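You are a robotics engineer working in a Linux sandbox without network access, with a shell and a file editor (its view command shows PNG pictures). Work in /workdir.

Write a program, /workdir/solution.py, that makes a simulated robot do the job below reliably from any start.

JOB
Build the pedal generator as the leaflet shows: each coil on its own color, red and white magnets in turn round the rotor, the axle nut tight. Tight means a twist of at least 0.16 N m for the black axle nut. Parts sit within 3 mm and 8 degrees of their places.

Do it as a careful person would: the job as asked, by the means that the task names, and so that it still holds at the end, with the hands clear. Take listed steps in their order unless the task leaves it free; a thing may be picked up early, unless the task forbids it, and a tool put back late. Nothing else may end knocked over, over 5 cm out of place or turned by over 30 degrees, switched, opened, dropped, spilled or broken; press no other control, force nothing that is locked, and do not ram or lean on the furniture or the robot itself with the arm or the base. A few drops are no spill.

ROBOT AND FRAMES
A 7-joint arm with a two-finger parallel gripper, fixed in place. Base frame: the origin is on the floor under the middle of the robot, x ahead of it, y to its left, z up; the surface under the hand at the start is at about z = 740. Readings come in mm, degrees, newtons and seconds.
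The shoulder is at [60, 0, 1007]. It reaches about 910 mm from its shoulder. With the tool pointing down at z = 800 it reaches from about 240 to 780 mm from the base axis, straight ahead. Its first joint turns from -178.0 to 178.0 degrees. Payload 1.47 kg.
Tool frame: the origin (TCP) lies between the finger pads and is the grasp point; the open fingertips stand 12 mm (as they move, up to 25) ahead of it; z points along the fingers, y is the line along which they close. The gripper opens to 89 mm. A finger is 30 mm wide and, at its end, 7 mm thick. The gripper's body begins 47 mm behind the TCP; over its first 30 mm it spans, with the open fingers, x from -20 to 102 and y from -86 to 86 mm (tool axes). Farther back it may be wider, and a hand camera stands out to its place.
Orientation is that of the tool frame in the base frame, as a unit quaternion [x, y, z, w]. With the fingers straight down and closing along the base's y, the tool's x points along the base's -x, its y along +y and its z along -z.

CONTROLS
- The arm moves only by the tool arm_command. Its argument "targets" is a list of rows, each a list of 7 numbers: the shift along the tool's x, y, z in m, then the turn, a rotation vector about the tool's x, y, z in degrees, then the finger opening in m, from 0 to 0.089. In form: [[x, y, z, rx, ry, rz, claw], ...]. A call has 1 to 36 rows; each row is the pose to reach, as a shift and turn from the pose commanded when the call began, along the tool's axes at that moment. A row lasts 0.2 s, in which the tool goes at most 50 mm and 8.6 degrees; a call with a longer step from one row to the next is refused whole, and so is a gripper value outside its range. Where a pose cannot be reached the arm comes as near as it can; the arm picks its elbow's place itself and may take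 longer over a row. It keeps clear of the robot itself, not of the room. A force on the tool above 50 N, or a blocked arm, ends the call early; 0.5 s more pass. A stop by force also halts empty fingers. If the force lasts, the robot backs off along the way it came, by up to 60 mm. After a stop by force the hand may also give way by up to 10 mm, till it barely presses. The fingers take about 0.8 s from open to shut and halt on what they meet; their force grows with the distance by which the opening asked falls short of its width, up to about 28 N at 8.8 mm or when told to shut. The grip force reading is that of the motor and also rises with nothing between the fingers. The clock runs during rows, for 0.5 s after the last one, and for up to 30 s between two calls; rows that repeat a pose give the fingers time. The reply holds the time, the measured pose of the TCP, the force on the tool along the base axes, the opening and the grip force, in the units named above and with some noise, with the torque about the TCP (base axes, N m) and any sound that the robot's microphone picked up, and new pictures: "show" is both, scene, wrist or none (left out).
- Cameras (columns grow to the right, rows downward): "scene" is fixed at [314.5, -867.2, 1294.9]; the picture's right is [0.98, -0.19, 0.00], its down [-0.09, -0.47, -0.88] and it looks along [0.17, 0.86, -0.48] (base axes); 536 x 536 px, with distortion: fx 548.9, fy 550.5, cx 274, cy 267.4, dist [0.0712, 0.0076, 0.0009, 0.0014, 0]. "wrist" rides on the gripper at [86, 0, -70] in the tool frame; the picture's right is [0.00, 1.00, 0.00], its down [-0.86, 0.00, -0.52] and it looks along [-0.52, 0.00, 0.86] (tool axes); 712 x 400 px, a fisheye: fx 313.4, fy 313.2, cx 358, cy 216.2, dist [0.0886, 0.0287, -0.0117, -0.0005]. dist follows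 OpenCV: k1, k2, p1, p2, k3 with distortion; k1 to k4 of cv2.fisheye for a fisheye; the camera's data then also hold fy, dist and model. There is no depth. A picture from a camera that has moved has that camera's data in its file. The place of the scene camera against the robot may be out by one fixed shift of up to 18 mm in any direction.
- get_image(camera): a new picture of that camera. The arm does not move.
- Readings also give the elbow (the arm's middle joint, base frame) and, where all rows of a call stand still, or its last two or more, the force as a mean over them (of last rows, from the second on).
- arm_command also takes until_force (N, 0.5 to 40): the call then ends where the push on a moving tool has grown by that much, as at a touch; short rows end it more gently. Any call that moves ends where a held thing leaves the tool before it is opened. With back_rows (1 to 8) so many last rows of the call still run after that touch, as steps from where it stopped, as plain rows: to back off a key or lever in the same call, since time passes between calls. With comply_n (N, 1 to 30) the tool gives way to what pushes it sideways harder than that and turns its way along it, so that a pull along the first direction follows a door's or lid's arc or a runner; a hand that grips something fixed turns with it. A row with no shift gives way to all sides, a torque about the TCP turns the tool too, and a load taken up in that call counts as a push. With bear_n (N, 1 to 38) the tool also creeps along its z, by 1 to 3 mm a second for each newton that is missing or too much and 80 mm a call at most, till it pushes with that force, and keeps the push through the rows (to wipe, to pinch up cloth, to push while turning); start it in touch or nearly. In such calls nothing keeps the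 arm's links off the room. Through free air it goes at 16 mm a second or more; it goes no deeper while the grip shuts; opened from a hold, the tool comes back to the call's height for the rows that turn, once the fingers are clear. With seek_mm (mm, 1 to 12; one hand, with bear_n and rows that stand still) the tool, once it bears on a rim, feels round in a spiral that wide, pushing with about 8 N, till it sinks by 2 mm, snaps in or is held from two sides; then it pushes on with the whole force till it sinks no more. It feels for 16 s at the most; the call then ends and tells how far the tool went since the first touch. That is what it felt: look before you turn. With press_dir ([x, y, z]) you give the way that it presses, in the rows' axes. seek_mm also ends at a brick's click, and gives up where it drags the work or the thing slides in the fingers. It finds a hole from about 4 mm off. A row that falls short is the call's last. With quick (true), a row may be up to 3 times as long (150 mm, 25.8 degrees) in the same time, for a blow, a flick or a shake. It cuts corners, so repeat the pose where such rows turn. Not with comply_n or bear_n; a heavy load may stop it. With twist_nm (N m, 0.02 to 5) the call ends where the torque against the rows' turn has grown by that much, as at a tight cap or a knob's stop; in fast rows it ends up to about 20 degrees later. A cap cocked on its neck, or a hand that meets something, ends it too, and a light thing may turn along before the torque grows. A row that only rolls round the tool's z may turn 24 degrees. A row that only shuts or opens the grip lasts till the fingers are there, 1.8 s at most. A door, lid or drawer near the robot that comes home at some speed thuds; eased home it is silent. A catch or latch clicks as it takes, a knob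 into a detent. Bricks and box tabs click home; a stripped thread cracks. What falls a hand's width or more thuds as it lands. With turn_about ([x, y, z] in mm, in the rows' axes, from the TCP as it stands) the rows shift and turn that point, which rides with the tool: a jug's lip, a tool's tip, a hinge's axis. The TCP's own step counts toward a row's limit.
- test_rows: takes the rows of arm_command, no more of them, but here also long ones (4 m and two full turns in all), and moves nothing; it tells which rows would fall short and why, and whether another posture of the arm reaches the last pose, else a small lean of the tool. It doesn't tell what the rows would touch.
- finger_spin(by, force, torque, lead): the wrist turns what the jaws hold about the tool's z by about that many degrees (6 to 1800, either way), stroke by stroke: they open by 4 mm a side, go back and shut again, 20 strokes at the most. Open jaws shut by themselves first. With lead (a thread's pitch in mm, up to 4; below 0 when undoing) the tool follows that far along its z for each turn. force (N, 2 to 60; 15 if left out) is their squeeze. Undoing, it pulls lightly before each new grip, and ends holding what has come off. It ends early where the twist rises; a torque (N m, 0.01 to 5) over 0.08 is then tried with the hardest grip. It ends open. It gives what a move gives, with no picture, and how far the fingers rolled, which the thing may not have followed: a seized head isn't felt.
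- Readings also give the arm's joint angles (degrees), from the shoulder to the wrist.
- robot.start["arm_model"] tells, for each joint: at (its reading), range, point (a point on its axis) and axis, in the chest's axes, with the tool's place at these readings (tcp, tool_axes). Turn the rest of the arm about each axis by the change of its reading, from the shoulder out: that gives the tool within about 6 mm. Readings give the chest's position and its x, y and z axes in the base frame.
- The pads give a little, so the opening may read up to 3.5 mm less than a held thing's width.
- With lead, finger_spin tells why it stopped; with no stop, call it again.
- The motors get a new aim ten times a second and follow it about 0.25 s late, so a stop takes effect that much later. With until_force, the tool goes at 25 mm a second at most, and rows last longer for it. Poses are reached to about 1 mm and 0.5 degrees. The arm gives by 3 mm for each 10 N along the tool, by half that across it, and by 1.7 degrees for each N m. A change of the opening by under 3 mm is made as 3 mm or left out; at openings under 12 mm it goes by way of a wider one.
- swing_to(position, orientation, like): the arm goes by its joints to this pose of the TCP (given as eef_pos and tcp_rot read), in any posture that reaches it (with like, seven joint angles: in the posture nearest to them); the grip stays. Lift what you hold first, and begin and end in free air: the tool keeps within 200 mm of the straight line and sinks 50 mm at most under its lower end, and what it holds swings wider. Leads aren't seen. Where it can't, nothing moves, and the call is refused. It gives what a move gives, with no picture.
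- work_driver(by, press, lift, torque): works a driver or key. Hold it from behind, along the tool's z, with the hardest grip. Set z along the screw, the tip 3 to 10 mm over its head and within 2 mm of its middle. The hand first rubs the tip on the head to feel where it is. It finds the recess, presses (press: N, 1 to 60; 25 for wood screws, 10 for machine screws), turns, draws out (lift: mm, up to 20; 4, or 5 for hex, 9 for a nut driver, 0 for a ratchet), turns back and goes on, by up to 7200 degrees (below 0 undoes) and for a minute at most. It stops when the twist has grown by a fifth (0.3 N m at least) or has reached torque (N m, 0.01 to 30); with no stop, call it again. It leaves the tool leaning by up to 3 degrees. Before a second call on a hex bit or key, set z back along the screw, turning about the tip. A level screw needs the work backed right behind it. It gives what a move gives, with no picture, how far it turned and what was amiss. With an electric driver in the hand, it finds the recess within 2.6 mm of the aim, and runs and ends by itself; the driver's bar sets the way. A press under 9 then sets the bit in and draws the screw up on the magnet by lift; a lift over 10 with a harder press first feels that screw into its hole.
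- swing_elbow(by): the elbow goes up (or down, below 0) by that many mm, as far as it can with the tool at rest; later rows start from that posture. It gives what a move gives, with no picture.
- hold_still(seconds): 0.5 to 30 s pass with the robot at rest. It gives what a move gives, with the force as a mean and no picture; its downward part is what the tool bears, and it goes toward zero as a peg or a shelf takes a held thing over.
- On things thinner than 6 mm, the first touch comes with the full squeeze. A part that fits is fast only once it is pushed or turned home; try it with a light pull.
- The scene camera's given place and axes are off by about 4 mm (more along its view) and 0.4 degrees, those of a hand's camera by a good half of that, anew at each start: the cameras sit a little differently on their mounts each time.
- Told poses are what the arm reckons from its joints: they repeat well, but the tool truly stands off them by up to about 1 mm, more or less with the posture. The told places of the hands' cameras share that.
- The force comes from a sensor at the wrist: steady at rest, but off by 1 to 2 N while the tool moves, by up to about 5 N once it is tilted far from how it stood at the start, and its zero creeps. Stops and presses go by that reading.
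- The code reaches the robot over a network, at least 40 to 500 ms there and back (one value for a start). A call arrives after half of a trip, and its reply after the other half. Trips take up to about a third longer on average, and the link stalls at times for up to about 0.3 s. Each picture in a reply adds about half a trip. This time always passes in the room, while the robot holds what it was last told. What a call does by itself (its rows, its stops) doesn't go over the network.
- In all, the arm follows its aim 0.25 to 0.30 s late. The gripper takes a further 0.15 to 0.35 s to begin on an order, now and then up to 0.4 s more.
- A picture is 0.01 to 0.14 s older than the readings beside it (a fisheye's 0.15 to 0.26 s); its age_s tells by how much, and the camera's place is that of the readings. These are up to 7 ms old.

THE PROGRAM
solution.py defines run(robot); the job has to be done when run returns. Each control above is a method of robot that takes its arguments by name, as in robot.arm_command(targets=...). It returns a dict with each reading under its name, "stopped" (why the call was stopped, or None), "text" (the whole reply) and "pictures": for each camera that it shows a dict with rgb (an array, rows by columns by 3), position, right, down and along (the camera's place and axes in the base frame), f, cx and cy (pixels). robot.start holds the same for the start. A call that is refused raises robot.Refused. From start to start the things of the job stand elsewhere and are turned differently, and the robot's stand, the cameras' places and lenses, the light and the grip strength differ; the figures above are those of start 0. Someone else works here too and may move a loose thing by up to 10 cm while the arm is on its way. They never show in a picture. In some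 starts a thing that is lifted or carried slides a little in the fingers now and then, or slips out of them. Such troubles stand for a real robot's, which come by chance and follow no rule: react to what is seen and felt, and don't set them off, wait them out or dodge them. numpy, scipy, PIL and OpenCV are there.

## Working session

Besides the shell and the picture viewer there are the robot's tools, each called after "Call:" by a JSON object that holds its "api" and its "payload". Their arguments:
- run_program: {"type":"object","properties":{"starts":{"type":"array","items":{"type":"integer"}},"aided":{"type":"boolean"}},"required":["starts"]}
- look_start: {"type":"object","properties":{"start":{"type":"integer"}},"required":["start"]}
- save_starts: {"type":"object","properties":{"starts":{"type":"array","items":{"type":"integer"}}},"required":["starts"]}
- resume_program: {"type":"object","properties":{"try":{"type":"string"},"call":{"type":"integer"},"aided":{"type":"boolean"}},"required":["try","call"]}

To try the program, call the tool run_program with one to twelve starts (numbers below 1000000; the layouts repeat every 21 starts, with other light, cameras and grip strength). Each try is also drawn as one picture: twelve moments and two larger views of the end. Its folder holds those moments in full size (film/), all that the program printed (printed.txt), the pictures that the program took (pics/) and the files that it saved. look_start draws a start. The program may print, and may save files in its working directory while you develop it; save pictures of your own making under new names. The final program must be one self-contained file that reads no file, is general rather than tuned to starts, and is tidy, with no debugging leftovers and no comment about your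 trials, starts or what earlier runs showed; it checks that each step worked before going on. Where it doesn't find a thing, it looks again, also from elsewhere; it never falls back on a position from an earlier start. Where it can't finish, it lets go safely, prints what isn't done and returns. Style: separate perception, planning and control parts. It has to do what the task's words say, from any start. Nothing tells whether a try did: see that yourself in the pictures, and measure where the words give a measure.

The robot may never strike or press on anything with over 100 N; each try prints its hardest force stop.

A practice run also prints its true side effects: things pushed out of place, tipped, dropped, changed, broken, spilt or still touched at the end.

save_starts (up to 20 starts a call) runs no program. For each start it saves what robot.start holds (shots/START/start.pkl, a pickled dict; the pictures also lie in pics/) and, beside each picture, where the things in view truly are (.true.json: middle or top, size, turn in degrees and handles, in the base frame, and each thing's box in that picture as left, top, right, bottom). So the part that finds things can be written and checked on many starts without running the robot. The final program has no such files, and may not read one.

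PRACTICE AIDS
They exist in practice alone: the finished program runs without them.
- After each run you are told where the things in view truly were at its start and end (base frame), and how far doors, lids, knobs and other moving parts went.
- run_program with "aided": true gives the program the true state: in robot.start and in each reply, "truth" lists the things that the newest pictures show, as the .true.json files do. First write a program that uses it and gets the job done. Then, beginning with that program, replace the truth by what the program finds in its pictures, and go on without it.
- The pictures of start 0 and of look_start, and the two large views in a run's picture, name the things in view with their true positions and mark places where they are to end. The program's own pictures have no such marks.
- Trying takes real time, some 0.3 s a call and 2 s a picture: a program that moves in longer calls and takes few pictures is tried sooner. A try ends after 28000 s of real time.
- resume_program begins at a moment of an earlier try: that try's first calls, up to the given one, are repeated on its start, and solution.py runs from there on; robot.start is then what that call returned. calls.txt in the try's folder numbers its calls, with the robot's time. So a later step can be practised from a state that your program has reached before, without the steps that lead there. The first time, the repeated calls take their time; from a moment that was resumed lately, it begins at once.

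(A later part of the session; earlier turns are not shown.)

```bash
cd /workdir/dev; cat ctl.py job.py hook.py r1.py brief.py lg.py ed.py
```

```text
class Trouble(Exception):
    """A step didn't go as planned."""


class Arm:
    """Moves the tool through poses in the base frame, and keeps the last readings."""

    def __init__(self, robot, scene):
        self.robot, self.scene, self.reading = robot, scene, robot.start
        self.kinematics = Kinematics(robot.start)
        self.claw, self.aim = WIDE, self.pose

    @property
    def pose(self):
        return frame(self.reading["eef_pos"], Rotation.from_quat(self.reading["tcp_rot"]).as_matrix())

    @property
    def opening(self):
        return self.reading["gripper_width"]

    @property
    def wrist_roll(self):
        return self.reading["joint angles"][6]

    def roll_to(self, goal):
        """About how far the tool has to roll on its way to the goal so that the last joint stays within its range."""
        now, then = self.kinematics.solve([self.pose, goal])[0]
        return then[6] - (self.wrist_roll + wrap(now[6] - self.wrist_roll)) - wrap(then[0] - now[0])

    def follow(self, poses, claw=None, look=False, **options):
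        """Runs through the poses; gives why the arm stopped early, if it did."""
        self.claw = self.claw if claw is None else float(np.clip(claw, 0, WIDE))
        steps = [self.aim]
        for pose in poses:
            steps += [pose] if within_row(steps[-1], pose) else glide(steps[-1], pose)
        steps = steps[1:] + [steps[-1]] * (2 if look else 0)
        while steps:
            batch, steps = steps[:36], steps[36:]
            rows = [difference(invert(self.aim) @ pose, np.eye(4)) for pose in batch]
            rows = [[*row[:3] / 1000, *np.degrees(row[3:]), self.claw / 1000] for row in rows]
            self.reading = self.robot.arm_command(targets=np.array(rows).tolist(), show="wrist" if look and not steps else "none", **options)
            self.track(batch[-1], options)
            if self.reading["stopped"]:
                return self.reading["stopped"]
            if steps:
                steps = glide(self.aim, batch[-1])[:-1] + steps if not within_row(self.aim, steps[0]) else steps

    def track(self, goal, options):
        """Keeps up with the pose that the robot takes as commanded, from which the next rows count."""
        if self.reading["stopped"] and "until_force" in options:
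            way = unit(goal[:3, 3] - self.aim[:3, 3])
            goal = frame(way * (way @ difference(self.pose, goal)[:3])) @ goal
        miss = difference(self.pose, goal)
        close = np.linalg.norm(miss[:3]) < 2 and np.degrees(np.linalg.norm(miss[3:])) < 0.8 and set(options) <= {"until_force"}
        self.aim = nudge(goal, 0.15 * miss) if close else self.pose

    def spin(self, pitch, torque):
        """Screws down what is between the fingers for a while; tells whether it has come to a stop."""
        self.reading = self.robot.finger_spin(by=1800, force=15, torque=torque, lead=pitch)
        self.aim, self.claw = self.pose, self.opening
        note("  spin", self.pose[:3, 3], self.reading["text"].split("fingers rolled")[-1].replace("\n", " "))
        return bool(self.reading["stopped"])

    def view(self):
        view = View(self.reading["pictures"]["wrist"], self.pose, self.opening)
        self.scene.add(view)
        return view
# Where the camera goes to see the table: ahead of and beside the stator, its height, its bearing and the hand's lean.
SURVEY = [(-110, 70, 260, 145, -5), (-150, 240, 290, 115, 24), (90, 320, 290, 70, 22), (100, 90, 280, 25, 12),
          (-90, 0, 280, 0, 15), (60, -70, 270, -25, 28), (90, -320, 290, -70, 22), (-150, -240, 290, -115, 24),
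          (-110, -70, 260, -145, -5)]
PITCH, TIGHT = 1.25, 0.16
LIMIT = 5


class Builder:
    """Builds the generator step by step, and looks whether each step has worked."""

    def __init__(self, robot):
        self.scene = Scene()
        self.arm = Arm(robot, self.scene)
        self.planner = Planner(self.arm.kinematics, self.scene)
        self.shoulder = self.arm.kinematics.shoulder
        self.held = self.grip = self.first_grip = None
        self.tight = False
        self.lead = None    # where a part that has gone was last known, and the first view since

    # Moving

    def move(self, poses, claw=None, look=False, **options):
        """Runs through the poses; tells whether the arm stopped at a touch that was asked for."""
        stopped = self.arm.follow(poses, claw, look, **options)
        miss = difference(self.arm.pose, poses[-1])
        note("  move", stopped, miss * (1, 1, 1, 57, 57, 57), self.arm.reading["joint angles"]) if not options and (stopped or np.abs(miss * (1, 1, 1, 57, 57, 57)).max() > 2.5) else 0
        if self.held and self.arm.opening < self.grip.width - 5:
            name, self.held, self.lead = self.held.kind.name, None, (self.arm.pose[:3, 3], len(self.scene.views))
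            raise Trouble(f"the {name} has slipped out of the fingers")
        if stopped and not options:
            raise Trouble("the arm has met something")
        return bool(stopped)

    def hover(self, tool, opening):
        """The pose above this one from which the hand and its load can travel."""
        load = [carry(invert(self.grip.tool), self.held.kind.shape.edges[::5, 0])] if self.held else []
        return raised(tool, opening, TRAVEL_FLOOR, UP if self.held else way_out(tool), load), load

    def travel(self, goal, claw=None):
        """Rises, goes over everything to the goal and takes a view there."""
        arm = self.arm
        top, load = self.hover(arm.aim, arm.opening)
        poses = [top] if top[2, 3] > arm.aim[2, 3] + 1 else []
        if poses and claw:
            self.move([poses.pop()])
        poses += self.planner.route((*poses, arm.aim)[0], goal, arm.roll_to(goal), arm.opening, load)
        self.move(poses, claw, look=True)
        return arm.view()

    # Looking

    def look_from(self, camera):
        """Takes a view with the camera as near to this pose as the arm can bring it."""
        tool = camera @ frame(-CAMERA_SEAT)
        outward = unit((tool[:3, 3] - self.shoulder) * (1, 1, 0))
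        tools = [frame(outward * step) @ tool for step in sorted(range(-300, 200, 20), key=abs)]
        for one, reached in zip(tools, self.arm.kinematics.solve(tools)[1]):
            if reached and hand_clear(one, WIDE, self.scene.fixtures):
                return self.travel(one, None if self.held else WIDE)
        return self.scene.views[-1]

    def look_at(self, spot, bearing, close=False):
        stance = shift(80, 0, 235) @ hand_axes(0) if close else shift(0, 0, 290) @ hand_axes(0, 15)
        return self.look_from(shift(*spot[:2], TABLE) @ turn("z", azimuth(spot - self.shoulder) + bearing) @ stance)

    def look_around(self, centre, skew=0.0):
        side = -np.sign(self.arm.reading["joint angles"][6])
        centre = shift(*centre[:2], TABLE) @ turn("z", azimuth(centre - self.shoulder) + skew)
        for ahead, beside, height, bearing, lean in SURVEY:
            self.look_from(centre @ shift(ahead, side * beside, height) @ hand_axes(side * bearing, lean))

    def sight_stator(self, spots):
        """The stator's pose from the last view, or else from a view of one of these spots."""
        for spot in (None, *spots):
            view = self.scene.views[-1] if spot is None else self.look_at(spot, 20)
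            pose = self.scene.sight_stator(view, *WORKSPACE)
            if pose is not None:
                return pose
        raise Trouble("the stator is nowhere to be seen")

    def survey(self):
        scene = self.scene
        self.arm.view()
        centre = self.sight_stator([turn("z", bearing)[:3, 0] * 620 for bearing in (-10, -45, 25, -75)])[:3, 3]
        for skew in (0, 20, -20):
            self.look_around(centre, skew)
            if scene.stator or scene.calibrate(centre):
                scene.map_table()
                scene.find_parts(scene.views[-len(SURVEY):], *WORKSPACE)
                if not scene.missing():
                    break
        if not scene.stator:
            raise Trouble("the stator is nowhere to be seen")

    def track(self, seat, view, blockers=(), thorough=False):
        """Brings the generator's pose up to date; if it has been moved, looks for it anew and says so."""
        scene = self.scene
        if scene.track(view, seat.base is ROTOR, blockers, thorough):
            return True
        centre = scene.stator.centre
        self.look_at(centre, -30)
        pose = levelled(self.sight_stator([centre + (*step, 0) for step in regular_polygon(3, 80)]))
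        scene.displace(scene.stator, spun_towards(pose, scene.stator.pose, STATOR.symmetry))
        scene.track(scene.views[-1], seat.base is ROTOR, thorough=True)
        return False

    def search(self, seat):
        """Looks for a missing part where it was last known, and then all over the table; tells if it sits in its seat."""
        scene, kind, base, fallen = self.scene, seat.kind, self.scene.base(seat.base), {}
        (spot, first), self.lead = self.lead or (scene.stator.centre, len(scene.views)), None
        on_generator = np.linalg.norm((spot - scene.stator.centre)[:2]) < 150
        spot, side = scene.stator.centre if on_generator else spot, -np.sign(self.arm.wrist_roll) or 1
        views = [self.look_at(spot, side * bearing, close=True) for bearing in (110, 0, -110)]
        if on_generator:
            scene.track(views[1], seat.base is ROTOR, thorough=True)
            if (kind is not NUT or self.tight) and scene.seated(kind, base, base.pose @ seat.pose, views):
                return True
        scene.find_parts(scene.views[first:], spot - 250, spot + 250, SURE)
        if on_generator and kind in scene.missing():
            shaft = (base.pose @ seat.pose)[:3, 3] + np.outer(np.arange(0, seat.entry + 8, 12), UP)
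            fallen[kind] = scene.fallen(kind, views, shaft)
            scene.adopt(kind, fallen[kind], views, SURE)
        if kind in scene.missing():
            self.look_around(scene.stator.centre, wrap(7.0 * len(scene.views), 50))
            scene.find_parts(scene.views[first:], *WORKSPACE, LIKELY, fallen)
        return False

    def fit_in_hand(self, view):
        """Takes the held part's pose in the fingers from a view."""
        kind, tool = self.held.kind, self.arm.pose
        before = tool @ invert(self.first_grip.tool)
        blockers = self.scene.blockers(None, before[:3, 3])
        self.held.pose = held_pose(kind, before, view, blockers)
        note("  in hand", difference(invert(tool) @ self.held.pose, invert(self.grip.tool)) * (1, 1, 1, 57, 57, 57), "%.2f %.2f" % agreement(view, kind, self.held.pose, blockers))
        self.grip = Grip(invert(self.held.pose) @ tool, self.grip.width)
        if np.linalg.norm(difference(self.held.pose, before)[:3]) > 3:
            self.first_grip = self.grip

    # Handling

    def miss(self, part, why):
        """Gives up what is known of a loose part, so that it is sought anew."""
        self.scene.parts.remove(part)
        self.scene.misses.append(part)
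        self.lead = part.centre, len(self.scene.views)
        return Trouble(why)

    def pick(self, seat):
        scene, arm = self.scene, self.arm
        parts = sorted(scene.loose(seat.kind), key=lambda one: -one.since)
        part, transfer = self.planner.fetch([one for one in parts if one.astray] or parts, seat)
        for _ in range(3):
            if not transfer:
                raise Trouble(f"no {seat.kind.name} is found within reach")
            view = self.travel(self.hover(transfer.pick, transfer.gap)[0], transfer.gap + 10)
            if not scene.refit(part, view):
                raise self.miss(part, f"the {part.kind.name} isn't where it was")
            _, transfer = self.planner.fetch([part], seat)
            if transfer and np.degrees(np.linalg.norm(difference(transfer.pick, arm.pose)[3:])) < 40:
                break
        else:
            raise Trouble(f"the views of the {part.kind.name} don't agree")
        pick, width = transfer.pick, transfer.grip.width
        self.move([self.hover(pick, transfer.gap)[0], frame(way_out(pick) * 18) @ pick], transfer.gap)
        part.since = len(scene.views)
        if self.move([pick], until_force=8) and np.linalg.norm(difference(arm.pose, pick)[:3]) > 2.5:
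            raise self.miss(part, f"the fingers have met something on their way to the {part.kind.name}")
        note("  at pick", difference(arm.pose, pick) * (1, 1, 1, 57, 57, 57), arm.reading["joint angles"])
        self.move([arm.aim] * 2, 0)
        note("  grip", arm.opening, arm.reading["gripper_force"], arm.reading["wrist_force"], arm.reading["ft_torque"], "straight", transfer.grip.straight)
        if abs(arm.opening - width) > 3.5:
            self.move([arm.aim] * 2, transfer.gap)
            raise self.miss(part, f"the fingers have not closed on the {part.kind.name} as they should")
        pose = pick @ invert(transfer.grip.tool)
        pose = pose if part.kind.small else spun_towards(pose, part.pose)
        scene.parts.remove(part)
        self.held = part
        self.grip = self.first_grip = Grip(invert(pose) @ arm.pose, width)

    def let_go(self, slack):
        """Opens the fingers, rises clear and takes a view."""
        part, self.held, arm = self.held, None, self.arm
        part.pose, part.since = arm.pose @ invert(self.grip.tool), len(self.scene.views)
        self.move([arm.aim] * 2, self.grip.width + slack)
        self.move([self.hover(arm.aim, arm.opening)[0]], look=True)
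        return part, arm.view()

    def put_aside(self):
        """Sets the held part down on a spare spot of the table."""
        choices = list(self.planner.spare_goals(self.held))
        for seen in (False, True):
            tool = self.planner.place(self.grip, choices, self.arm.wrist_roll)
            if tool is None:
                raise Trouble(f"there is no way to set the {self.held.kind.name} down")
            if not seen:
                choices.insert(0, (np.array([tool @ invert(self.grip.tool)]), [0]))
                self.fit_in_hand(self.travel(self.hover(tool, self.grip.width)[0]))
        top = self.hover(tool, self.grip.width)[0]
        self.move(self.planner.route(self.arm.aim, top, self.arm.roll_to(top), self.grip.width) + [frame(UP * 12) @ tool])
        touched = self.move([frame(UP * height) @ tool for height in (4, 2, 0, -2, -4)], until_force=3)
        note("  set down", touched, difference(self.arm.pose, tool)[:3])
        self.scene.parts.append(self.let_go(10)[0])

    def goal(self, seat, view, thorough=False):
        """The pose at which the held part is to be let go, from a view of it and of its seat."""
        self.held.pose = self.arm.pose @ invert(self.grip.tool)
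        if not self.track(seat, view, self.held.solids, thorough):
            raise Trouble("the stator isn't where it was")
        goal = frame(UP * seat.drop) @ self.scene.base(seat.base).pose @ seat.pose
        return spun_towards(goal, self.held.pose, seat.symmetry)

    def lower(self, seat, goal, attempt):
        """Brings the held part down into its seat; gives how far above the goal it has stopped."""
        arm, entry = self.arm, frame(UP * (seat.entry - seat.drop)) @ goal
        depth, ways = seat.entry - seat.drop, self.planner.lead_ins(seat.kind, entry, self.grip)
        if ways:
            way = ways[attempt % len(ways)]
            self.move([entry @ way.pose(0, -4) @ self.grip.tool])
            self.move([entry @ way.pose(0, dip) @ self.grip.tool for dip in np.arange(-2, 5, 1.2)], until_force=3)
            dip = -carry(invert(entry) @ arm.pose @ invert(self.grip.tool), (*way.pivot, 0))[2]
            note("  dip %.1f" % dip, bool(arm.reading["stopped"]))
            stages = [(stage, dip) for stage in (0.33, 0.67, 1, 1.25, 1.5, 1.75, 2)] + [(2, dip + 1.5), (2.5, dip + 3.5)]
            poses = [entry @ way.pose(*stage) for stage in stages]
        else:
            self.move([frame(UP * 3) @ entry @ self.grip.tool])
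            poses = [goal] if seat.kind is not NUT else [entry]
        poses += [] if seat.drop else [frame(UP * -3) @ poses[-1] if not ways else frame(UP * -2) @ goal]
        stopped = self.move([pose @ self.grip.tool for pose in poses], until_force=6 if seat.kind is NUT else 15)
        note("  down", stopped, difference(arm.pose @ invert(self.grip.tool), goal) * (1, 1, 1, 57, 57, 57), arm.reading["wrist_force"], arm.reading["ft_torque"])
        return (arm.pose @ invert(self.grip.tool))[2, 3] - goal[2, 3]

    def insert(self, seat, tool):
        view = self.travel(self.hover(tool, self.grip.width)[0])
        self.fit_in_hand(view)
        goal = self.goal(seat, view)
        for attempt in range(5):
            above = frame(UP * (seat.entry - seat.drop + 6)) @ goal @ self.grip.tool
            poses = [frame(UP * (self.arm.aim[2, 3] - above[2, 3])) @ above, above] if not attempt else [frame(UP * (above[2, 3] - self.arm.aim[2, 3])) @ self.arm.aim, above]
            look = attempt or seat.kind in (*MAGNETS, COVER, PULLEY)
            self.move(poses, look=look)
            if look:
                view = self.arm.view()
                if attempt:
                    self.fit_in_hand(view)
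                goal = self.goal(seat, view, thorough=attempt > 0)
            if self.lower(seat, goal, attempt) < (2.5 if seat.kind is not NUT else seat.entry):
                return
        self.put_aside()
        raise Trouble(f"the {seat.kind.name} doesn't go into its place")

    def start_nut(self):
        """Turns the held nut onto its thread with a light push."""
        nut = self.arm.aim @ invert(self.grip.tool)
        rolls = np.arange(0, min(200, 165 - self.arm.wrist_roll), 8)
        self.move([nut @ turn("z", -roll) @ self.grip.tool for roll in (0, *rolls[1:])], bear_n=5)

    def tighten(self):
        """Screws the nut down and tries its twist; then the hand rises and takes a view."""
        arm, part, self.held = self.arm, self.held, None
        self.move([arm.aim] * 2, self.grip.width + 10)
        centred = shift(*self.scene.stator.centre[:2], arm.pose[2, 3]) @ hand_axes(azimuth(arm.pose[:, 0]))
        note("  centre", difference(centred, arm.pose)[:3], arm.pose[2, 3])
        self.move([centred])
        for _ in range(8):
            if arm.spin(PITCH, 1.4 * TIGHT):
                self.move([arm.aim] * 2, 0)
                self.tight = self.move([arm.aim @ turn("z", roll) for roll in np.arange(0.4, 4, 0.4)], twist_nm=1.2 * TIGHT)
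                note("  twist", self.tight, arm.reading["ft_torque"], arm.opening)
                self.move([arm.aim] * 2, self.grip.width + 14)
            if self.tight or arm.pose[2, 3] < centred[2, 3] - 11:
                break
        self.move([self.hover(arm.aim, arm.opening)[0]], look=True)
        return part, arm.view()

    def confirm(self, seat, part, view):
        """Checks that the part sits in its seat, and that the nut is tight."""
        base, self.lead = self.scene.base(seat.base), (part.centre, len(self.scene.views))
        if seat.kind is NUT and not self.tight:
            raise Trouble("the nut doesn't come tight")
        in_view = self.track(seat, view, part.solids)
        if not in_view or not self.scene.seated(seat.kind, base, spun_towards(base.pose @ seat.pose, part.pose, seat.symmetry), [view]):
            raise Trouble(f"the {seat.kind.name} isn't seen in its place")
        self.lead = None

    def fit(self, seat):
        """Fetches a part and puts it into this seat."""
        troubles = 0
        for attempt in range(16):
            self.planner.variety = np.clip(attempt - 2, 0, 2)
            try:
                if not self.held:
                    if (self.lead or not self.scene.loose(seat.kind)) and self.search(seat):
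                        return
                    self.pick(seat)
                    if seat.kind is NUT and self.scene.on_axle(self.held):
                        return self.confirm(seat, *self.tighten())
                roll = -100 if seat.kind is NUT else self.arm.wrist_roll
                tool = self.planner.place(self.grip, [self.planner.seat_goals(seat)], roll) if self.grip.straight else None
                if tool is None:
                    self.put_aside()
                    continue
                self.insert(seat, tool)
                if seat.kind is not NUT:
                    return self.confirm(seat, *self.let_go(4))
                self.start_nut()
                return self.confirm(seat, *self.tighten())
            except Trouble as trouble:
                print(f"Trying again: {trouble}.")
                troubles += 1
                if troubles > LIMIT: break
        raise Trouble(f"the {seat.kind.name} could not be fitted")

    def withdraw(self):
        """Sets down what is still in the hand, and takes the hand clear."""
        arm = self.arm
        if self.held:
            with suppress(Trouble):
                self.put_aside()
        if self.held:
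            self.move([frame(UP * (TABLE - arm.aim[2, 3])) @ arm.aim], until_force=4)
            self.let_go(10)
        top = self.hover(arm.aim, arm.opening)[0]
        arm.follow([frame(UP * (max(top[2, 3] - arm.aim[2, 3], 0) + 60)) @ arm.aim])


def run(robot):
    builder, undone = Builder(robot), [kind.name for kind in LOOSE_KINDS]
    try:
        builder.survey()
        seats = plan_seats(builder.scene, builder.shoulder)
        undone = [seat.kind.name for seat in seats]
        for seat in seats:
            builder.fit(seat)
            undone.pop(0)
        print("The generator is built, and its nut is tight.")
    except (Trouble, robot.Refused) as trouble:
        print(f"Stopped: {trouble}. Not done: {', '.join(undone)}.")
    builder.withdraw()
# ---- dev harness
import pickle, time, traceback, os
np.set_printoptions(suppress=True, precision=2, linewidth=200)
class Spy:
    def __init__(self, robot): self.r, self.start, self.n, self.t, self.truths = robot, robot.start, 0, 0, {}
    def __getattr__(self, name):
        def call(**k):
            r = getattr(self.r, name)(**k); self.n += 1; self.t = r.get('time_s', getattr(self, 't', 0))
            if r.get('stopped') and r['stopped'][15:45] not in SEEN: SEEN.add(r['stopped'][15:45]); note('STOP:', r['stopped'])
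            if r.get('pictures') and r.get('truth'): self.truths[self.n] = r['truth']
            return r
        return call
SPY = None; SEEN = set()
LOG = []
def note(*a):
    line = ' '.join(map(str, ['%d %.0f' % (getattr(SPY, 'n', 0), getattr(SPY, 't', 0)), *[np.round(x, 2) if isinstance(x, np.ndarray) or (isinstance(x, list) and x and isinstance(x[0], float)) else x for x in a]]))
    LOG.append(line)
    if os.environ.get('V'): _print(line)
_print = print
def print(*a, **k):
    if SPY is not None: note('!!', *a); _print(LOG[-1][:200])
    else: _print(*a, **k)
KINDS = {k.name: k for k in (STATOR, *LOOSE_KINDS)}
def snap(b):
    sc = b.scene; P = lambda p: p and (p.kind.name, p.pose.copy(), p.since, p.base and p.base.kind.name)
    return dict(n=SPY.n if SPY else 0, stator=P(sc.stator), parts=[P(p) for p in sc.parts], held=P(b.held), grip=b.grip and (b.grip.tool, b.grip.width, b.grip.cost), solids=[[(s.pose, s.half) for s in l] for l in (sc.boards, sc.fixtures)],
                edge=sc.table_edge, corr=sc.correction, nviews=len(sc.views), claw=b.arm.claw)
def restore(b, s, pics):
    sc = b.scene; P = lambda p: p and Part(KINDS[p[0]], *p[1:])
    sc.stator, sc.parts, b.held, b.grip = P(s['stator']), [P(p) for p in s['parts']], P(s['held']), s.get('grip') and Grip(*s['grip'])
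    for p in sc.parts:
        if p.base is True: p.base = 'stator' if p.kind in (*COILS.values(), SLEEVE, ROTOR) else 'rotor'
        p.base = (sc.stator if p.base == 'stator' else sc.of_kind(ROTOR)[0]) if p.base else None
    sc.boards, sc.fixtures = [[Solid(*x) for x in l] for l in s['solids']]; sc.table_edge, sc.correction, b.arm.claw = s['edge'], s['corr'], s['claw']
    sc.views = []; b.first_grip = b.grip
    for p in pics[:s['nviews']]: sc.add(View(*p))
_init = View.__init__
def _keep(self, *a): self.raw = a; _init(self, *a)
View.__init__ = _keep
_fih = Builder.fit_in_hand
HANDS = []
def _fih2(self, view):
    before = self.arm.pose @ invert(self.grip.tool); _fih(self, view); T = self.arm.reading.get('truth'); true = None
    if T and self.held:
        c = self.held.centre; t = min(T, key=lambda t: np.linalg.norm(np.array(t['centre']) - c)); true = (np.array(t['centre']), t.get('tilt'))
        R = self.arm.pose[:3, :3]; note('    truth-before', (true[0] - Part(self.held.kind, before).centre) @ R, 'truth-fit', (true[0] - c) @ R, t['name'], t.get('tilt'), '%.0f' % self.held.tilt)
    if self.held: HANDS.append((len(self.scene.views) - 1, self.held.kind.name, before, self.held.pose.copy(), true))
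Builder.fit_in_hand = _fih2
def dev_run(robot, body, resume=None):
    global SPY
    SPY = Spy(robot); snaps = {}; L = None
    if resume:
        L = pickle.load(open(resume[0], 'rb')); SPY.start = dict(L['start'], **{k: v for k, v in robot.start.items() if k != 'arm_model'})
    b = Builder(SPY)
    if resume: restore(b, L['snaps'][resume[1]], L['pics']); SPY.n = L['snaps'][resume[1]]['n']; b.extra = L['extra']
    def mark(tag): snaps[tag] = snap(b); note('==', tag)
    try: body(b, mark)
    except Exception: print('CRASH'); LOG.append(traceback.format_exc()); _print(traceback.format_exc(limit=-3))
    open('notes.txt', 'w').write('\n'.join(LOG) + '\n')
    pickle.dump(dict(start={k: v for k, v in SPY.start.items() if k != 'pictures'}, snaps=snaps, pics=[v.raw for v in b.scene.views], hands=HANDS, truths=SPY.truths, extra=getattr(b, 'extra', None)), open('log.pkl', 'wb'))
_run = run
def run(robot):
    def body(b, mark):
        try:
            b.survey(); seats = plan_seats(b.scene, b.shoulder); b.extra = [(s.kind.name, s.base.name, s.pose, s.entry, s.drop) for s in seats]
            for k, seat in enumerate(seats):
                mark('%d' % k); note(seat.kind.name); b.fit(seat)
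            mark('20'); print('DONE')
        except Trouble as t:
            print('GAVE UP', t); mark('x')
        b.withdraw()
    dev_run(robot, body)
import sys,glob,re
import numpy as np
# prints only the unusual lines of a run's notes
for run in sys.argv[1:]:
  for f in sorted(glob.glob(f'/workdir/runs/{run}*/notes.txt')):
    print(f); seat=''; L=open(f).read().split('\n')
    for k,l in enumerate(L):
        w=l.split(None,2); t=w[2] if len(w)>2 else l
        if t.startswith('== '): seat=t[3:]; continue
        v=[np.array(x.split(),float) for x in re.findall(r'\[([-0-9. e]+)\]',t)]; n=[float(x) for x in re.findall(r'(?<![\w.>])-?\d+\.?\d*',re.sub(r'\[.*?\]','',t))]
        bad=True
        try:
            if t.startswith('found'): bad=n[-1]<0.5 or int(w[0])>12
            elif t.startswith('refit'): bad=n[-2]<0.48 or np.abs(v[0]).max()>3.5 or n[-1]<0.8
            elif t.startswith('at pick'): bad=np.abs(v[0]).max()>1.3 or abs(v[1][6])>160
            elif t.startswith('grip'): bad='False' in t
            elif t.startswith('in hand'): bad=np.abs(v[0][:3]).max()>1.4 or np.abs(v[0][3:]).max()>2 or n[0]<0.25
            elif t.startswith('truth-'): bad=(np.abs(v[1]).max()>1.5 or np.abs(v[0]).max()>2) and np.abs(v[1]).max()<15
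            elif t.startswith(('stator','rotor')) and v: bad=np.abs(v[0]).max()>2 or n[0]<(0.6 if t[0]=='s' else 0.42) or n[-1]>1
            elif t.startswith('slide'): bad=n[0]>2.2 or n[2]>0.06
            elif t.startswith('dip'): bad=not 0.5<n[0]<3.2 or 'False' in t
            elif t.startswith('down'): bad=np.abs(v[0][:3]).max()>1.8 or np.abs(v[1]).max()>8
            elif t.startswith('seated'): bad=np.abs(v[0]).max()>1.8 or n[0]<0.42
            elif t.startswith('set down'): bad='False' in t or np.abs(v[0]).max()>2
            elif t.startswith('move None'): bad=np.abs(v[0]).max()>4
            elif t.startswith('STOP'): bad='as much as was asked' not in t
            elif k and '== ' in L[k-1]: bad=False
        except Exception: pass
        if bad and l: print('[%s]'%seat,re.sub(' +',' ',l)[:190])
from data import *
def loadlog(run):
    L=pickle.load(open(glob.glob(f'/workdir/runs/{run}*/log.pkl')[0],'rb')); b=Builder(type('R',(),dict(start=L['start']))); last=list(L['snaps'].values())[-1]
    restore(b,dict(last,nviews=len(L['pics'])),L['pics']); return b,L
def over(v,items,c,w=200,size=600):
    k=size/w; M=np.array([[k,0,size/2-k*c[0]],[0,k,size/2-k*c[1]]]); im=cv2.warpAffine(v.rgb,M,(size,size),flags=cv2.INTER_CUBIC)
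    for i,(kind,pose) in enumerate(items):
        for p in v.outline(kind.shape,pose)[1]: cv2.circle(im,tuple(np.round(M@[*p,1]).astype(int)),1,[(255,0,255),(0,255,255),(255,255,0)][i%3],-1)
    return im
def sub(f, *pairs):
    s=open('/workdir/dev/'+f).read()
    for a,b in pairs:
        assert s.count(a)==1,(f,a,s.count(a))
        s=s.replace(a,b)
    open('/workdir/dev/'+f,'w').write(s)
def between(f,a,b,new):
    s=open('/workdir/dev/'+f).read(); assert s.count(a)==1,(a,s.count(a)); i=s.index(a); j=s.index(b,i+1) if b else len(s)
    open('/workdir/dev/'+f,'w').write(s[:i]+new+s[j:])
```

```bash
cd /workdir; ls runs; ls runs/028*; python3 dev/brief.py 028 | tail -90; cat dev/data.py dev/show.py
```

```text
002_start7
004_start0
005_start0
006_start12
006_start7
007_start22
007_start23
007_start24
007_start25
007_start26
007_start27
007_start29
007_start30
007_start31
007_start32
008_start31
009_start31
010_start31
011_start31
012_start31
013_start31
014_start31
015_start31
016_start31
017_start31
018_start31
019_start31
020_start33
021_start33
022_start34
023_start35
023_start36
023_start37
023_start38
023_start39
023_start40
023_start41
023_start42
024_start36
025_start31
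026_start31
027_start31
028_start31
calls.txt
film
film.png
log.pkl
notes.txt
pics
printed.txt
solution.py
[drop10] 120 320 found red magnet [540.5 -22.05 794.15] tilt 1 score 0.50
[drop10] 120 320 search False 11 s [(array([540.5, -22. , 794.1]), 1)] [('north magnet', [541.0, -22.0, 794.0], 1)]
[drop10] 126 344 stator [ 0.22 0.12 -0.09] 0.58 0.96 1
[drop10] 128 347 dip 2.7 False
[drop11] 140 373 rotor [0.05 0.1 0.31] 0.53 1.00 36
[drop11] 140 373 seated [ 0.01 -0.03 -1.19 0.03 0.02 0.24] 0.13 0.56
[drop11] 140 373 seated [ 0.05 0.02 -3.05 -0.01 0.03 0.43] 0.17 0.53
[drop11] 140 373 seated [-0.12 -0.04 2.84 0.04 -0.09 0.36] 0.26 0.74
[drop11] 140 373 fallen? [493.77 -37.57 793.89] tilt 1 score 0.52
[drop11] 140 373 fallen? [493.79 -37.57 793.88] tilt 1 score 0.52
[drop11] 140 373 fallen? [493.82 -37.56 793.84] tilt 1 score 0.52
[drop11] 140 373 fallen? [493.07 -40.7 796.84] tilt 28 score 0.42
[drop11] 140 373 fallen? [567.79 -41. 800.5 ] tilt 64 score 0.37
[drop11] 140 373 fallen? [572.36 -32.59 791.74] tilt 1 score 0.35
[drop11] 140 373 found white magnet [493.77 -37.57 793.89] tilt 1 score 0.52
[drop11] 140 373 search False 66 s [(array([493.8, -37.6, 793.9]), 1)] [('south magnet', [494.0, -38.0, 794.0], 1)]
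[drop11] 148 418 dip 4.0 False
[drop12] 160 446 rotor [ 0.04 -0.08 -0.11] 0.54 1.00 36
[drop12] 160 446 seated [-0.25 0.07 4.3 -0.05 -0.15 -0.67] 0.24 0.78
[drop12] 160 446 seated [ 0.03 -0.04 -2.26 0.04 0.02 -0.02] 0.27 0.42
[drop12] 160 446 seated [ 0.06 0.01 -1.03 -0.01 0.04 -0.34] 0.13 0.65
[drop12] 160 446 fallen? [497.52 -67.27 794.16] tilt 2 score 0.43
[drop12] 160 446 fallen? [497.43 -67.29 794.09] tilt 3 score 0.43
[drop12] 160 446 fallen? [497.44 -67.31 794.15] tilt 3 score 0.43
[drop12] 160 446 fallen? [497.44 -67.28 794.13] tilt 3 score 0.43
[drop12] 160 446 fallen? [497.42 -67.3 794.12] tilt 3 score 0.43
[drop12] 160 446 fallen? [497.35 -67.34 794.07] tilt 3 score 0.42
[drop12] 169 478 found red magnet [497.52 -67.27 794.16] tilt 2 score 0.43
[drop12] 169 478 search False 23 s [(array([497.5, -67.3, 794.2]), 2)] [('north magnet', [498.0, -67.0, 794.0], 0)]
[drop12] 173 501 grip 14.0 28.0 [-0.3 -0.4 0. ] [ 0.03 -0.05 0.04] straight False
[drop12] 184 524 stator [-0.27 -0. -0. ] 0.45 0.52 1
[drop13] 198 553 rotor [-0.35 -0.01 -0.16] 0.52 1.00 36
[drop13] 198 553 seated [-0.13 0.06 -0.22 -0.05 -0.1 -0.14] 0.21 1.00
[drop13] 198 553 seated [ 0.03 -0.02 -1.31 -0. 0.03 0.02] 0.34 0.56
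[drop13] 198 553 seated [-0.03 -0.02 1.27 0. -0.01 0.29] 0.22 0.61
[drop13] 198 553 fallen? [ 511.91 -113.16 790.14] tilt 42 score 0.57
[drop13] 198 553 fallen? [ 511.84 -113.06 790.07] tilt 41 score 0.55
[drop13] 198 553 fallen? [ 508.31 -118.31 799.08] tilt 87 score 0.38
[drop13] 198 553 fallen? [ 508.64 -115.89 801.56] tilt 74 score 0.38
[drop13] 198 553 fallen? [ 510.21 -115.81 790.22] tilt 2 score 0.38
[drop13] 198 553 fallen? [ 513.72 -113.08 792.95] tilt 77 score 0.35
[drop13] 198 553 found white magnet [ 511.91 -113.16 790.14] tilt 42 score 0.57
[drop13] 198 553 search False 60 s [(array([ 511.9, -113.2, 790.1]), 42)] [('south magnet', [513.0, -113.0, 790.0], 41)]
[drop13] 199 585 refit white magnet [ 0.45 -0.51 0.02] tilt 42>43 score 0.68 0.65
[drop13] 202 592 grip 14.0 27.5 [ 0.6 -0.7 -0.9] [ 0.06 0.1 -0.02] straight False
[16] 219 629 move None [-19.83 32.47 2.35 1.11 0.48 -5.22] [-175.6 -77.1 90.7 60.8 81.2 89.2 -18. ]
[16] 219 629 refit cover [-3.86 -2.46 0. ] tilt 0>0 score 0.59 1.00
[16] 220 631 move None [-15.89 35.1 90.32 1.09 0.36 -4.89] [-175.5 -77.1 90.8 60.9 81.1 89.1 -17.9]
[16] 221 632 at pick [-14.49 34.2 102.72 0.93 -0.06 -4.41] [-175.2 -77.5 91.1 61.6 81.6 88.1 -18.7]
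[16] 222 634 grip 0.0 22.9 [ 0.2 -0.6 -0.5] [0.07 0.02 0.03] straight False
[16] 223 636 !! Trying again: the fingers have not closed on the cover as they should.
[16] 225 638 move None [ 17.63 19.69 -22.7 3.9 -8.07 -115.68] [-175.3 -77.2 91. 61.4 81.4 88.4 -18.6]
[16] 226 639 move None [ 20.52 11.94 -21.5 -3.66 -6.55 -6.43] [-175.1 -77.1 90.9 61.8 81.4 88.4 -18.8]
[16] 227 640 move None [ 11.25 12.5 -21. -8.13 -0.16 102.99] [-175.4 -78.5 88.5 60.8 83. 90.1 -18.4]
[16] 236 665 found cover [ 684.26 -388.24 753.5 ] tilt 0 score 0.43
[16] 236 665 search False 5 s [] []
[16] 237 673 refit cover [-0.67 0.79 -0. ] tilt 0>0 score 0.32 1.00
[16] 240 678 grip 49.1 27.2 [ 0.7 -0.5 -0.2] [-0.01 0.11 0.05] straight False
[16] 241 682 slide -2.9 tilt -0.1 gain 0.15
[16] 241 682 in hand [ 0.37 0.46 -1.94 0.07 -0.53 0.08] 0.35 0.91
[16] 243 685 set down True [-0.23 0.21 2.31]
[drop16] 254 708 rotor [ 0.64 0.11 -3.04] 0.19 1.00 36
[drop16] 254 708 seated [ 0.19 -0.01 1.41 0.3 0.07 -0.06] 0.39 0.70
[drop16] 254 708 seated [-0.16 0.32 0.18 0.11 -0.12 -0.04] 0.38 0.69
[drop16] 254 708 seated [-0.2 0.17 -0.04 -0.07 -0.15 -0.08] 0.27 0.69
[drop16] 254 708 search True 2 s [] []
[drop17] 263 730 rotor [-0.16 0.41 0.08] 0.32 1.00 36
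[drop17] 263 730 seated [-0.21 -0.04 1.29 0.08 -0.16 -0.17] 0.38 0.72
[drop17] 263 730 seated [ 0.02 0.2 3.99 0.08 -0.11 0.49] 0.50 0.96
[drop17] 263 730 seated [ 0.26 -0. 2.3 0.33 0.11 0.33] 0.49 0.96
[drop17] 263 730 fallen? [541.66 -73.13 821.09] tilt 4 score 0.54
[drop17] 263 730 fallen? [541.67 -73.13 821.1 ] tilt 4 score 0.54
[drop17] 263 730 fallen? [541.68 -73.13 821.1 ] tilt 3 score 0.54
[drop17] 263 730 fallen? [541.68 -73.16 821.19] tilt 4 score 0.54
[drop17] 263 730 fallen? [541.78 -73.07 821.09] tilt 4 score 0.53
[drop17] 263 730 fallen? [542.75 -67.74 811.99] tilt 14 score 0.20
[drop17] 263 730 found pulley [541.66 -73.13 821.09] tilt 4 score 0.54
[drop17] 263 730 search False 8 s [(array([541.7, -73.1, 821.1]), 4)] []
[drop17] 268 747 rotor [-0.74 -0.42 8.13] 0.30 0.66 36
[drop17] 269 750 rotor [-0.9 -0.74 2.58] 0.29 0.39 36
[drop17] 271 754 dip 4.0 False
[drop17] 272 757 down True [ 0.08 0.18 4.42 -0.06 0.01 -0.17] [-0.7 -0.5 0.9] [0.11 0.05 0.03]
[drop17] 273 758 rotor [-0.85 -0.95 2.74] 0.32 0.43 36
[drop17] 275 762 dip 2.8 False
[drop18] 287 787 seated [-0.01 -0.01 -0.93 0.01 -0. 0. ] 0.17 0.49
[drop18] 287 787 seated [ 0.02 0.04 -0.94 -0. -0. 0. ] 0.15 0.49
[drop18] 287 787 seated [ 0.11 0.03 -0.05 -0. 0.02 -0. ] 0.19 0.49
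[drop18] 287 787 found bearing [563.37 27.11 744.5 ] tilt 0 score 0.79
[drop18] 287 787 search False 1 s [(array([563.4, 27.1, 744.5]), 0)] []
[drop18] 297 806 seated [ 0.04 -0.02 0. 0.01 -0. 0.01] 0.39 0.48
import pickle,glob,sys,time
for f in ('geo','shp','cat','vw','see','arm','plan','ctl','job','hook'): exec(compile(open(f'/workdir/dev/{f}.py').read(),f'/workdir/dev/{f}.py','exec'))
np.set_printoptions(suppress=True,precision=2,linewidth=170)
def toolpose(r): return frame(r['eef_pos'],Rotation.from_quat(r['tcp_rot']).as_matrix())
RUNS={int(p.split('start')[1].split('/')[0]):p for p in sorted(glob.glob('/workdir/runs/00[67]_*/log.pkl'))}
def survey(s):
    L=pickle.load(open(RUNS[s],'rb')); T={}
    for r,p in L:
        for t in r['truth']: T[(t['name'],tuple(t['centre']))]=t
    return [View(p,toolpose(r),r['gripper_width']) for r,p in L],list(T.values())
import sys; sys.path.insert(0,'/workdir/dev')
from lg import *
# usage: show.py run tag firstview... : views after the snapshot, with the model overlaid
run,tag=sys.argv[1:3]
L=pickle.load(open(glob.glob(f'/workdir/runs/{run}*/log.pkl')[0],'rb')); b=Builder(type('R',(),dict(start=L['start']))); s=L['snaps'][tag]
restore(b,dict(s,nviews=len(L['pics'])),L['pics']); sc=b.scene; n=s['nviews']; print(n,len(sc.views))
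ims=[]
for k in map(int,sys.argv[3:]):
    v=sc.views[n+k]; im=v.rgb.copy()
    for base,col in [(sc.stator,(255,0,255))]+[(r,(0,255,255)) for r in sc.of_kind(ROTOR) if r.base]:
        for p in v.outline(sc.assembly(base).shape,base.pose)[1]: cv2.circle(im,tuple(np.round(p).astype(int)),0,col,-1)
    ims.append(im)
ims+=[ims[0]*0]*(len(ims)%2)
cv2.imwrite('/tmp/a.png',np.vstack([np.hstack(ims[k:k+2]) for k in range(0,len(ims),2)])[...,::-1])
```

```bash
cd /workdir; grep -h -E "rotor \[|cover|seated" runs/02[0-8]*/notes.txt | grep -E "cover|rotor" | awk '{print}' | tail -150 | cut -c1-120
```

```text
9 22   found rotor [ 680.35 -357.57  773.7 ] tilt 0 score 0.69
9 22   found cover [ 265.73 -795.45  753.5 ] tilt 0 score 0.56
116 265 refit rotor [0.37 1.45 0.  ] tilt 0>0 score 0.67 1.00
125 282 refit rotor [-0.18  0.42 -0.65] tilt 0>0 score 0.65 1.00
139 312   rotor [ 0.18 -0.31  0.19] 0.73 0.57 1
140 314   rotor [-0.16  0.08 -0.22] 0.60 0.42 1
145 323   rotor [0.57 0.13 0.17] 0.63 0.62 1
150 333   rotor [-0.06  0.12 -0.04] 0.65 0.59 1
151 335   rotor [-0.16 -0.    0.11] 0.55 0.43 1
156 344   rotor [-0.16 -0.33 -1.  ] 0.61 0.62 1
161 356   rotor [-0.46  0.41  0.02] 0.67 0.59 1
162 358   rotor [-0.07 -0.35  0.11] 0.50 0.37 1
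167 367   rotor [0.49 0.32 1.58] 0.48 0.62 1
172 379   rotor [0.15 0.96 1.08] 0.30 1.00 36
173 382   rotor [ 0.63  0.43 -0.48] 0.20 0.91 36
178 392   rotor [  1.43  -0.28 -43.16] 0.21 0.89 36
192 423   rotor [ 0.78  1.16 77.56] 0.27 0.53 36
9 23   found rotor [735.41 284.12 772.69] tilt 7 score 0.60
9 23   found cover [ 687.71 -390.48  753.5 ] tilt 0 score 0.47
89 214 refit rotor [-0.45  0.58 -0.05] tilt 7>7 score 0.65 1.00
98 233 refit rotor [-0.44  0.39 -0.94] tilt 0>0 score 0.61 1.00
112 267   rotor [ 0.59 -0.14 -0.  ] 0.69 0.57 1
113 269   rotor [-0.21  0.03 -0.11] 0.62 0.42 1
118 279   rotor [-0.08  0.13  0.6 ] 0.63 0.61 1
123 291   rotor [-0.15 -0.04 -0.12] 0.63 0.59 1
124 293   rotor [-0.02 -0.03 -0.16] 0.53 0.43 1
129 304   rotor [0.22 0.37 0.66] 0.62 0.63 1
134 316   rotor [ 0.18  0.03 -0.09] 0.62 0.58 1
135 319   rotor [-0.08 -0.16 -0.11] 0.54 0.41 1
140 328   rotor [-0.07  0.01 -0.25] 0.57 0.64 1
145 342   rotor [-0.05  0.12  0.04] 0.57 0.59 1
146 344   rotor [ 0.47 -0.22  0.18] 0.47 0.41 1
151 355   rotor [-0.34 -0.12 -0.48] 0.59 0.61 1
156 367   rotor [-0.19  0.12 -0.42] 0.60 1.00 1
157 369   rotor [-0.33  0.19 -0.  ] 0.48 0.91 1
162 379   rotor [0.39 0.13 0.07] 0.65 0.95 1
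167 392   rotor [-0.35 -0.11  0.19] 0.65 0.56 1
168 394   rotor [0.15 0.17 0.12] 0.49 0.40 1
173 404   rotor [-0.35 -0.36  1.34] 0.61 0.61 1
178 417   rotor [ 0.11 -0.54 -0.23] 0.59 0.57 1
179 419   rotor [0.08 0.16 0.15] 0.58 0.37 1
184 429   rotor [-0.09 -0.1   0.05] 0.59 0.61 1
208 497   rotor [ 0.38  0.14 -0.12] 0.58 0.59 1
209 499   rotor [-0.1   0.03 -0.15] 0.44 0.39 1
214 509   rotor [ 0.41 -0.21  0.61] 0.56 0.63 1
214 509 cover
215 512 refit cover [-1.09  1.04  0.  ] tilt 0>0 score 0.50 1.00
219 522 !! Trying again: there is no way to set the cover down.
219 522 !! Trying again: there is no way to set the cover down.
219 522 !! Trying again: there is no way to set the cover down.
219 522 !! Trying again: there is no way to set the cover down.
219 522 !! GAVE UP the cover could not be fitted
9 24   found rotor [628.21 362.71 773.7 ] tilt 0 score 0.69
9 24   found cover [ 677.66 -354.94  751.88] tilt 6 score 0.50
9 22   found rotor [655.3  237.27 773.7 ] tilt 0 score 0.67
9 22   found cover [ 704.88 -420.4   753.5 ] tilt 0 score 0.48
9 24   found rotor [675.4  279.39 773.7 ] tilt 0 score 0.67
9 24   found cover [ 713.03 -385.59  753.17] tilt 8 score 0.64
9 21   found rotor [653.41 187.37 773.7 ] tilt 0 score 0.72
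9 21   found cover [ 730.61 -480.8   751.95] tilt 6 score 0.57
9 28   found rotor [656.23 328.54 773.7 ] tilt 0 score 0.71
9 28   found cover [ 679.02 -286.58  753.5 ] tilt 0 score 0.55
9 22   found rotor [733.74 313.2  772.94] tilt 7 score 0.57
9 22   found cover [ 677.17 -344.44  753.5 ] tilt 0 score 0.52
9 24   found rotor [704.18 182.42 773.7 ] tilt 0 score 0.69
9 24   found cover [ 675.62 -507.3   753.5 ] tilt 0 score 0.53
9 25   found rotor [622.15 301.26 773.7 ] tilt 0 score 0.58
9 25   found cover [ 683.98 -361.87  753.5 ] tilt 0 score 0.43
9 22   found rotor [655.39 236.79 773.7 ] tilt 0 score 0.67
9 22   found cover [ 704.97 -420.36  753.5 ] tilt 0 score 0.50
162 341 refit rotor [0.12 0.26 0.  ] tilt 0>0 score 0.66 1.00
179 378   rotor [0.57 0.15 0.04] 0.67 0.57 1
180 380   rotor [-0.13 -0.25  0.15] 0.59 0.39 1
185 389   rotor [-0.09  0.51 -0.45] 0.64 0.61 1
190 399   rotor [-0.4   0.02 -0.01] 0.64 0.59 1
191 401   rotor [ 0.15 -0.23  0.08] 0.56 0.44 1
196 410   rotor [-0.45  0.31  0.36] 0.64 0.62 1
201 426   rotor [ 0.36 -0.24 -0.31] 0.61 0.96 1
202 428   rotor [-0.8   0.07 -0.11] 0.58 0.88 1
207 437   rotor [ 1.17 -0.18 -0.06] 0.62 0.90 1
212 449   rotor [ 0.01 -0.04 -0.02] 0.60 0.97 1
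213 451   rotor [-0.53 -0.17  0.22] 0.44 0.88 1
218 460   rotor [0.6  0.28 0.49] 0.57 0.89 1
223 473   rotor [ 0.04  0.08 -0.07] 0.59 0.97 1
224 475   rotor [ 0.16 -0.36 -0.26] 0.47 0.87 1
228 483   rotor [-0.28  0.38 -2.6 ] 0.44 0.87 1
233 493   rotor [-0.21  0.18  0.19] 0.59 0.92 1
238 506   rotor [0.09 0.13 0.07] 0.60 0.97 1
239 508   rotor [ 0.18 -0.18  0.  ] 0.47 0.89 1
244 517   rotor [-0.24  0.28  1.15] 0.59 0.91 1
9 22   found rotor [740.7  272.05 772.22] tilt 6 score 0.60
9 22   found cover [ 686.35 -387.11  753.5 ] tilt 0 score 0.46
9 22   found rotor [740.92 271.95 772.24] tilt 6 score 0.59
9 22   found cover [ 686.68 -387.32  753.5 ] tilt 0 score 0.48
31 85 refit rotor [ 0.06 -0.51 -0.05] tilt 6>6 score 0.72 1.00
40 103 refit rotor [ 0.17  0.6  -1.66] tilt 0>0 score 0.66 1.00
57 143   rotor [  0.29  -0.25 -89.53] 0.56 1.00 36
71 188   rotor [ 0.13 -0.06  0.59] 0.68 0.57 1
72 190   rotor [-0.38 -0.04 -0.34] 0.50 0.43 1
77 200   rotor [0.48 0.52 0.1 ] 0.64 0.62 1
86 220   rotor [-0.54 -0.31 -0.17] 0.59 1.00 36
100 280   rotor [ 0.06 -0.07  0.5 ] 0.67 0.59 1
101 282   rotor [-0.21 -0.29 -0.05] 0.53 0.43 1
105 290   rotor [-0.09  0.1   2.21] 0.52 0.40 36
110 300   rotor [ 0.39 -0.    0.1 ] 0.58 0.61 1
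120 320   rotor [-0.06  0.25 -0.17] 0.50 1.00 36
125 342   rotor [ 0.18 -0.2   0.16] 0.54 0.58 1
126 344   rotor [ 0.   -0.12  0.29] 0.50 0.35 1
131 353   rotor [0.14 0.56 0.31] 0.48 0.64 1
140 373   rotor [0.05 0.1  0.31] 0.53 1.00 36
145 413   rotor [-0.13  0.12 -0.03] 0.59 0.99 1
146 415   rotor [-0.12  0.49  0.22] 0.46 0.89 1
151 424   rotor [ 0.2  -0.54 -0.58] 0.59 0.92 1
160 446   rotor [ 0.04 -0.08 -0.11] 0.54 1.00 36
183 521   rotor [ 0.06 -0.02 -0.04] 0.60 0.98 1
184 524   rotor [ 0.19  0.23 -0.05] 0.44 0.89 1
189 532   rotor [ 0.01 -0.14  0.41] 0.59 0.90 1
198 553   rotor [-0.35 -0.01 -0.16] 0.52 1.00 36
212 613   rotor [-0.39  0.1  -0.06] 0.63 0.55 1
213 616   rotor [0.17 0.26 0.05] 0.53 0.37 1
218 625   rotor [-0.23 -0.73  0.7 ] 0.57 0.59 1
218 625 cover
219 629 refit cover [-3.86 -2.46  0.  ] tilt 0>0 score 0.59 1.00
223 636 !! Trying again: the fingers have not closed on the cover as they should.
236 665   found cover [ 684.26 -388.24  753.5 ] tilt 0 score 0.43
237 673 refit cover [-0.67  0.79 -0.  ] tilt 0>0 score 0.32 1.00
246 690 refit cover [ 0.72 -0.96 -1.08] tilt 0>1 score 0.56 1.00
254 708   rotor [ 0.64  0.11 -3.04] 0.19 1.00 36
263 730   rotor [-0.16  0.41  0.08] 0.32 1.00 36
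268 747   rotor [-0.74 -0.42  8.13] 0.30 0.66 36
269 750   rotor [-0.9  -0.74  2.58] 0.29 0.39 36
273 758   rotor [-0.85 -0.95  2.74] 0.32 0.43 36
278 768   rotor [0.3  0.15 0.75] 0.60 0.57 1
```

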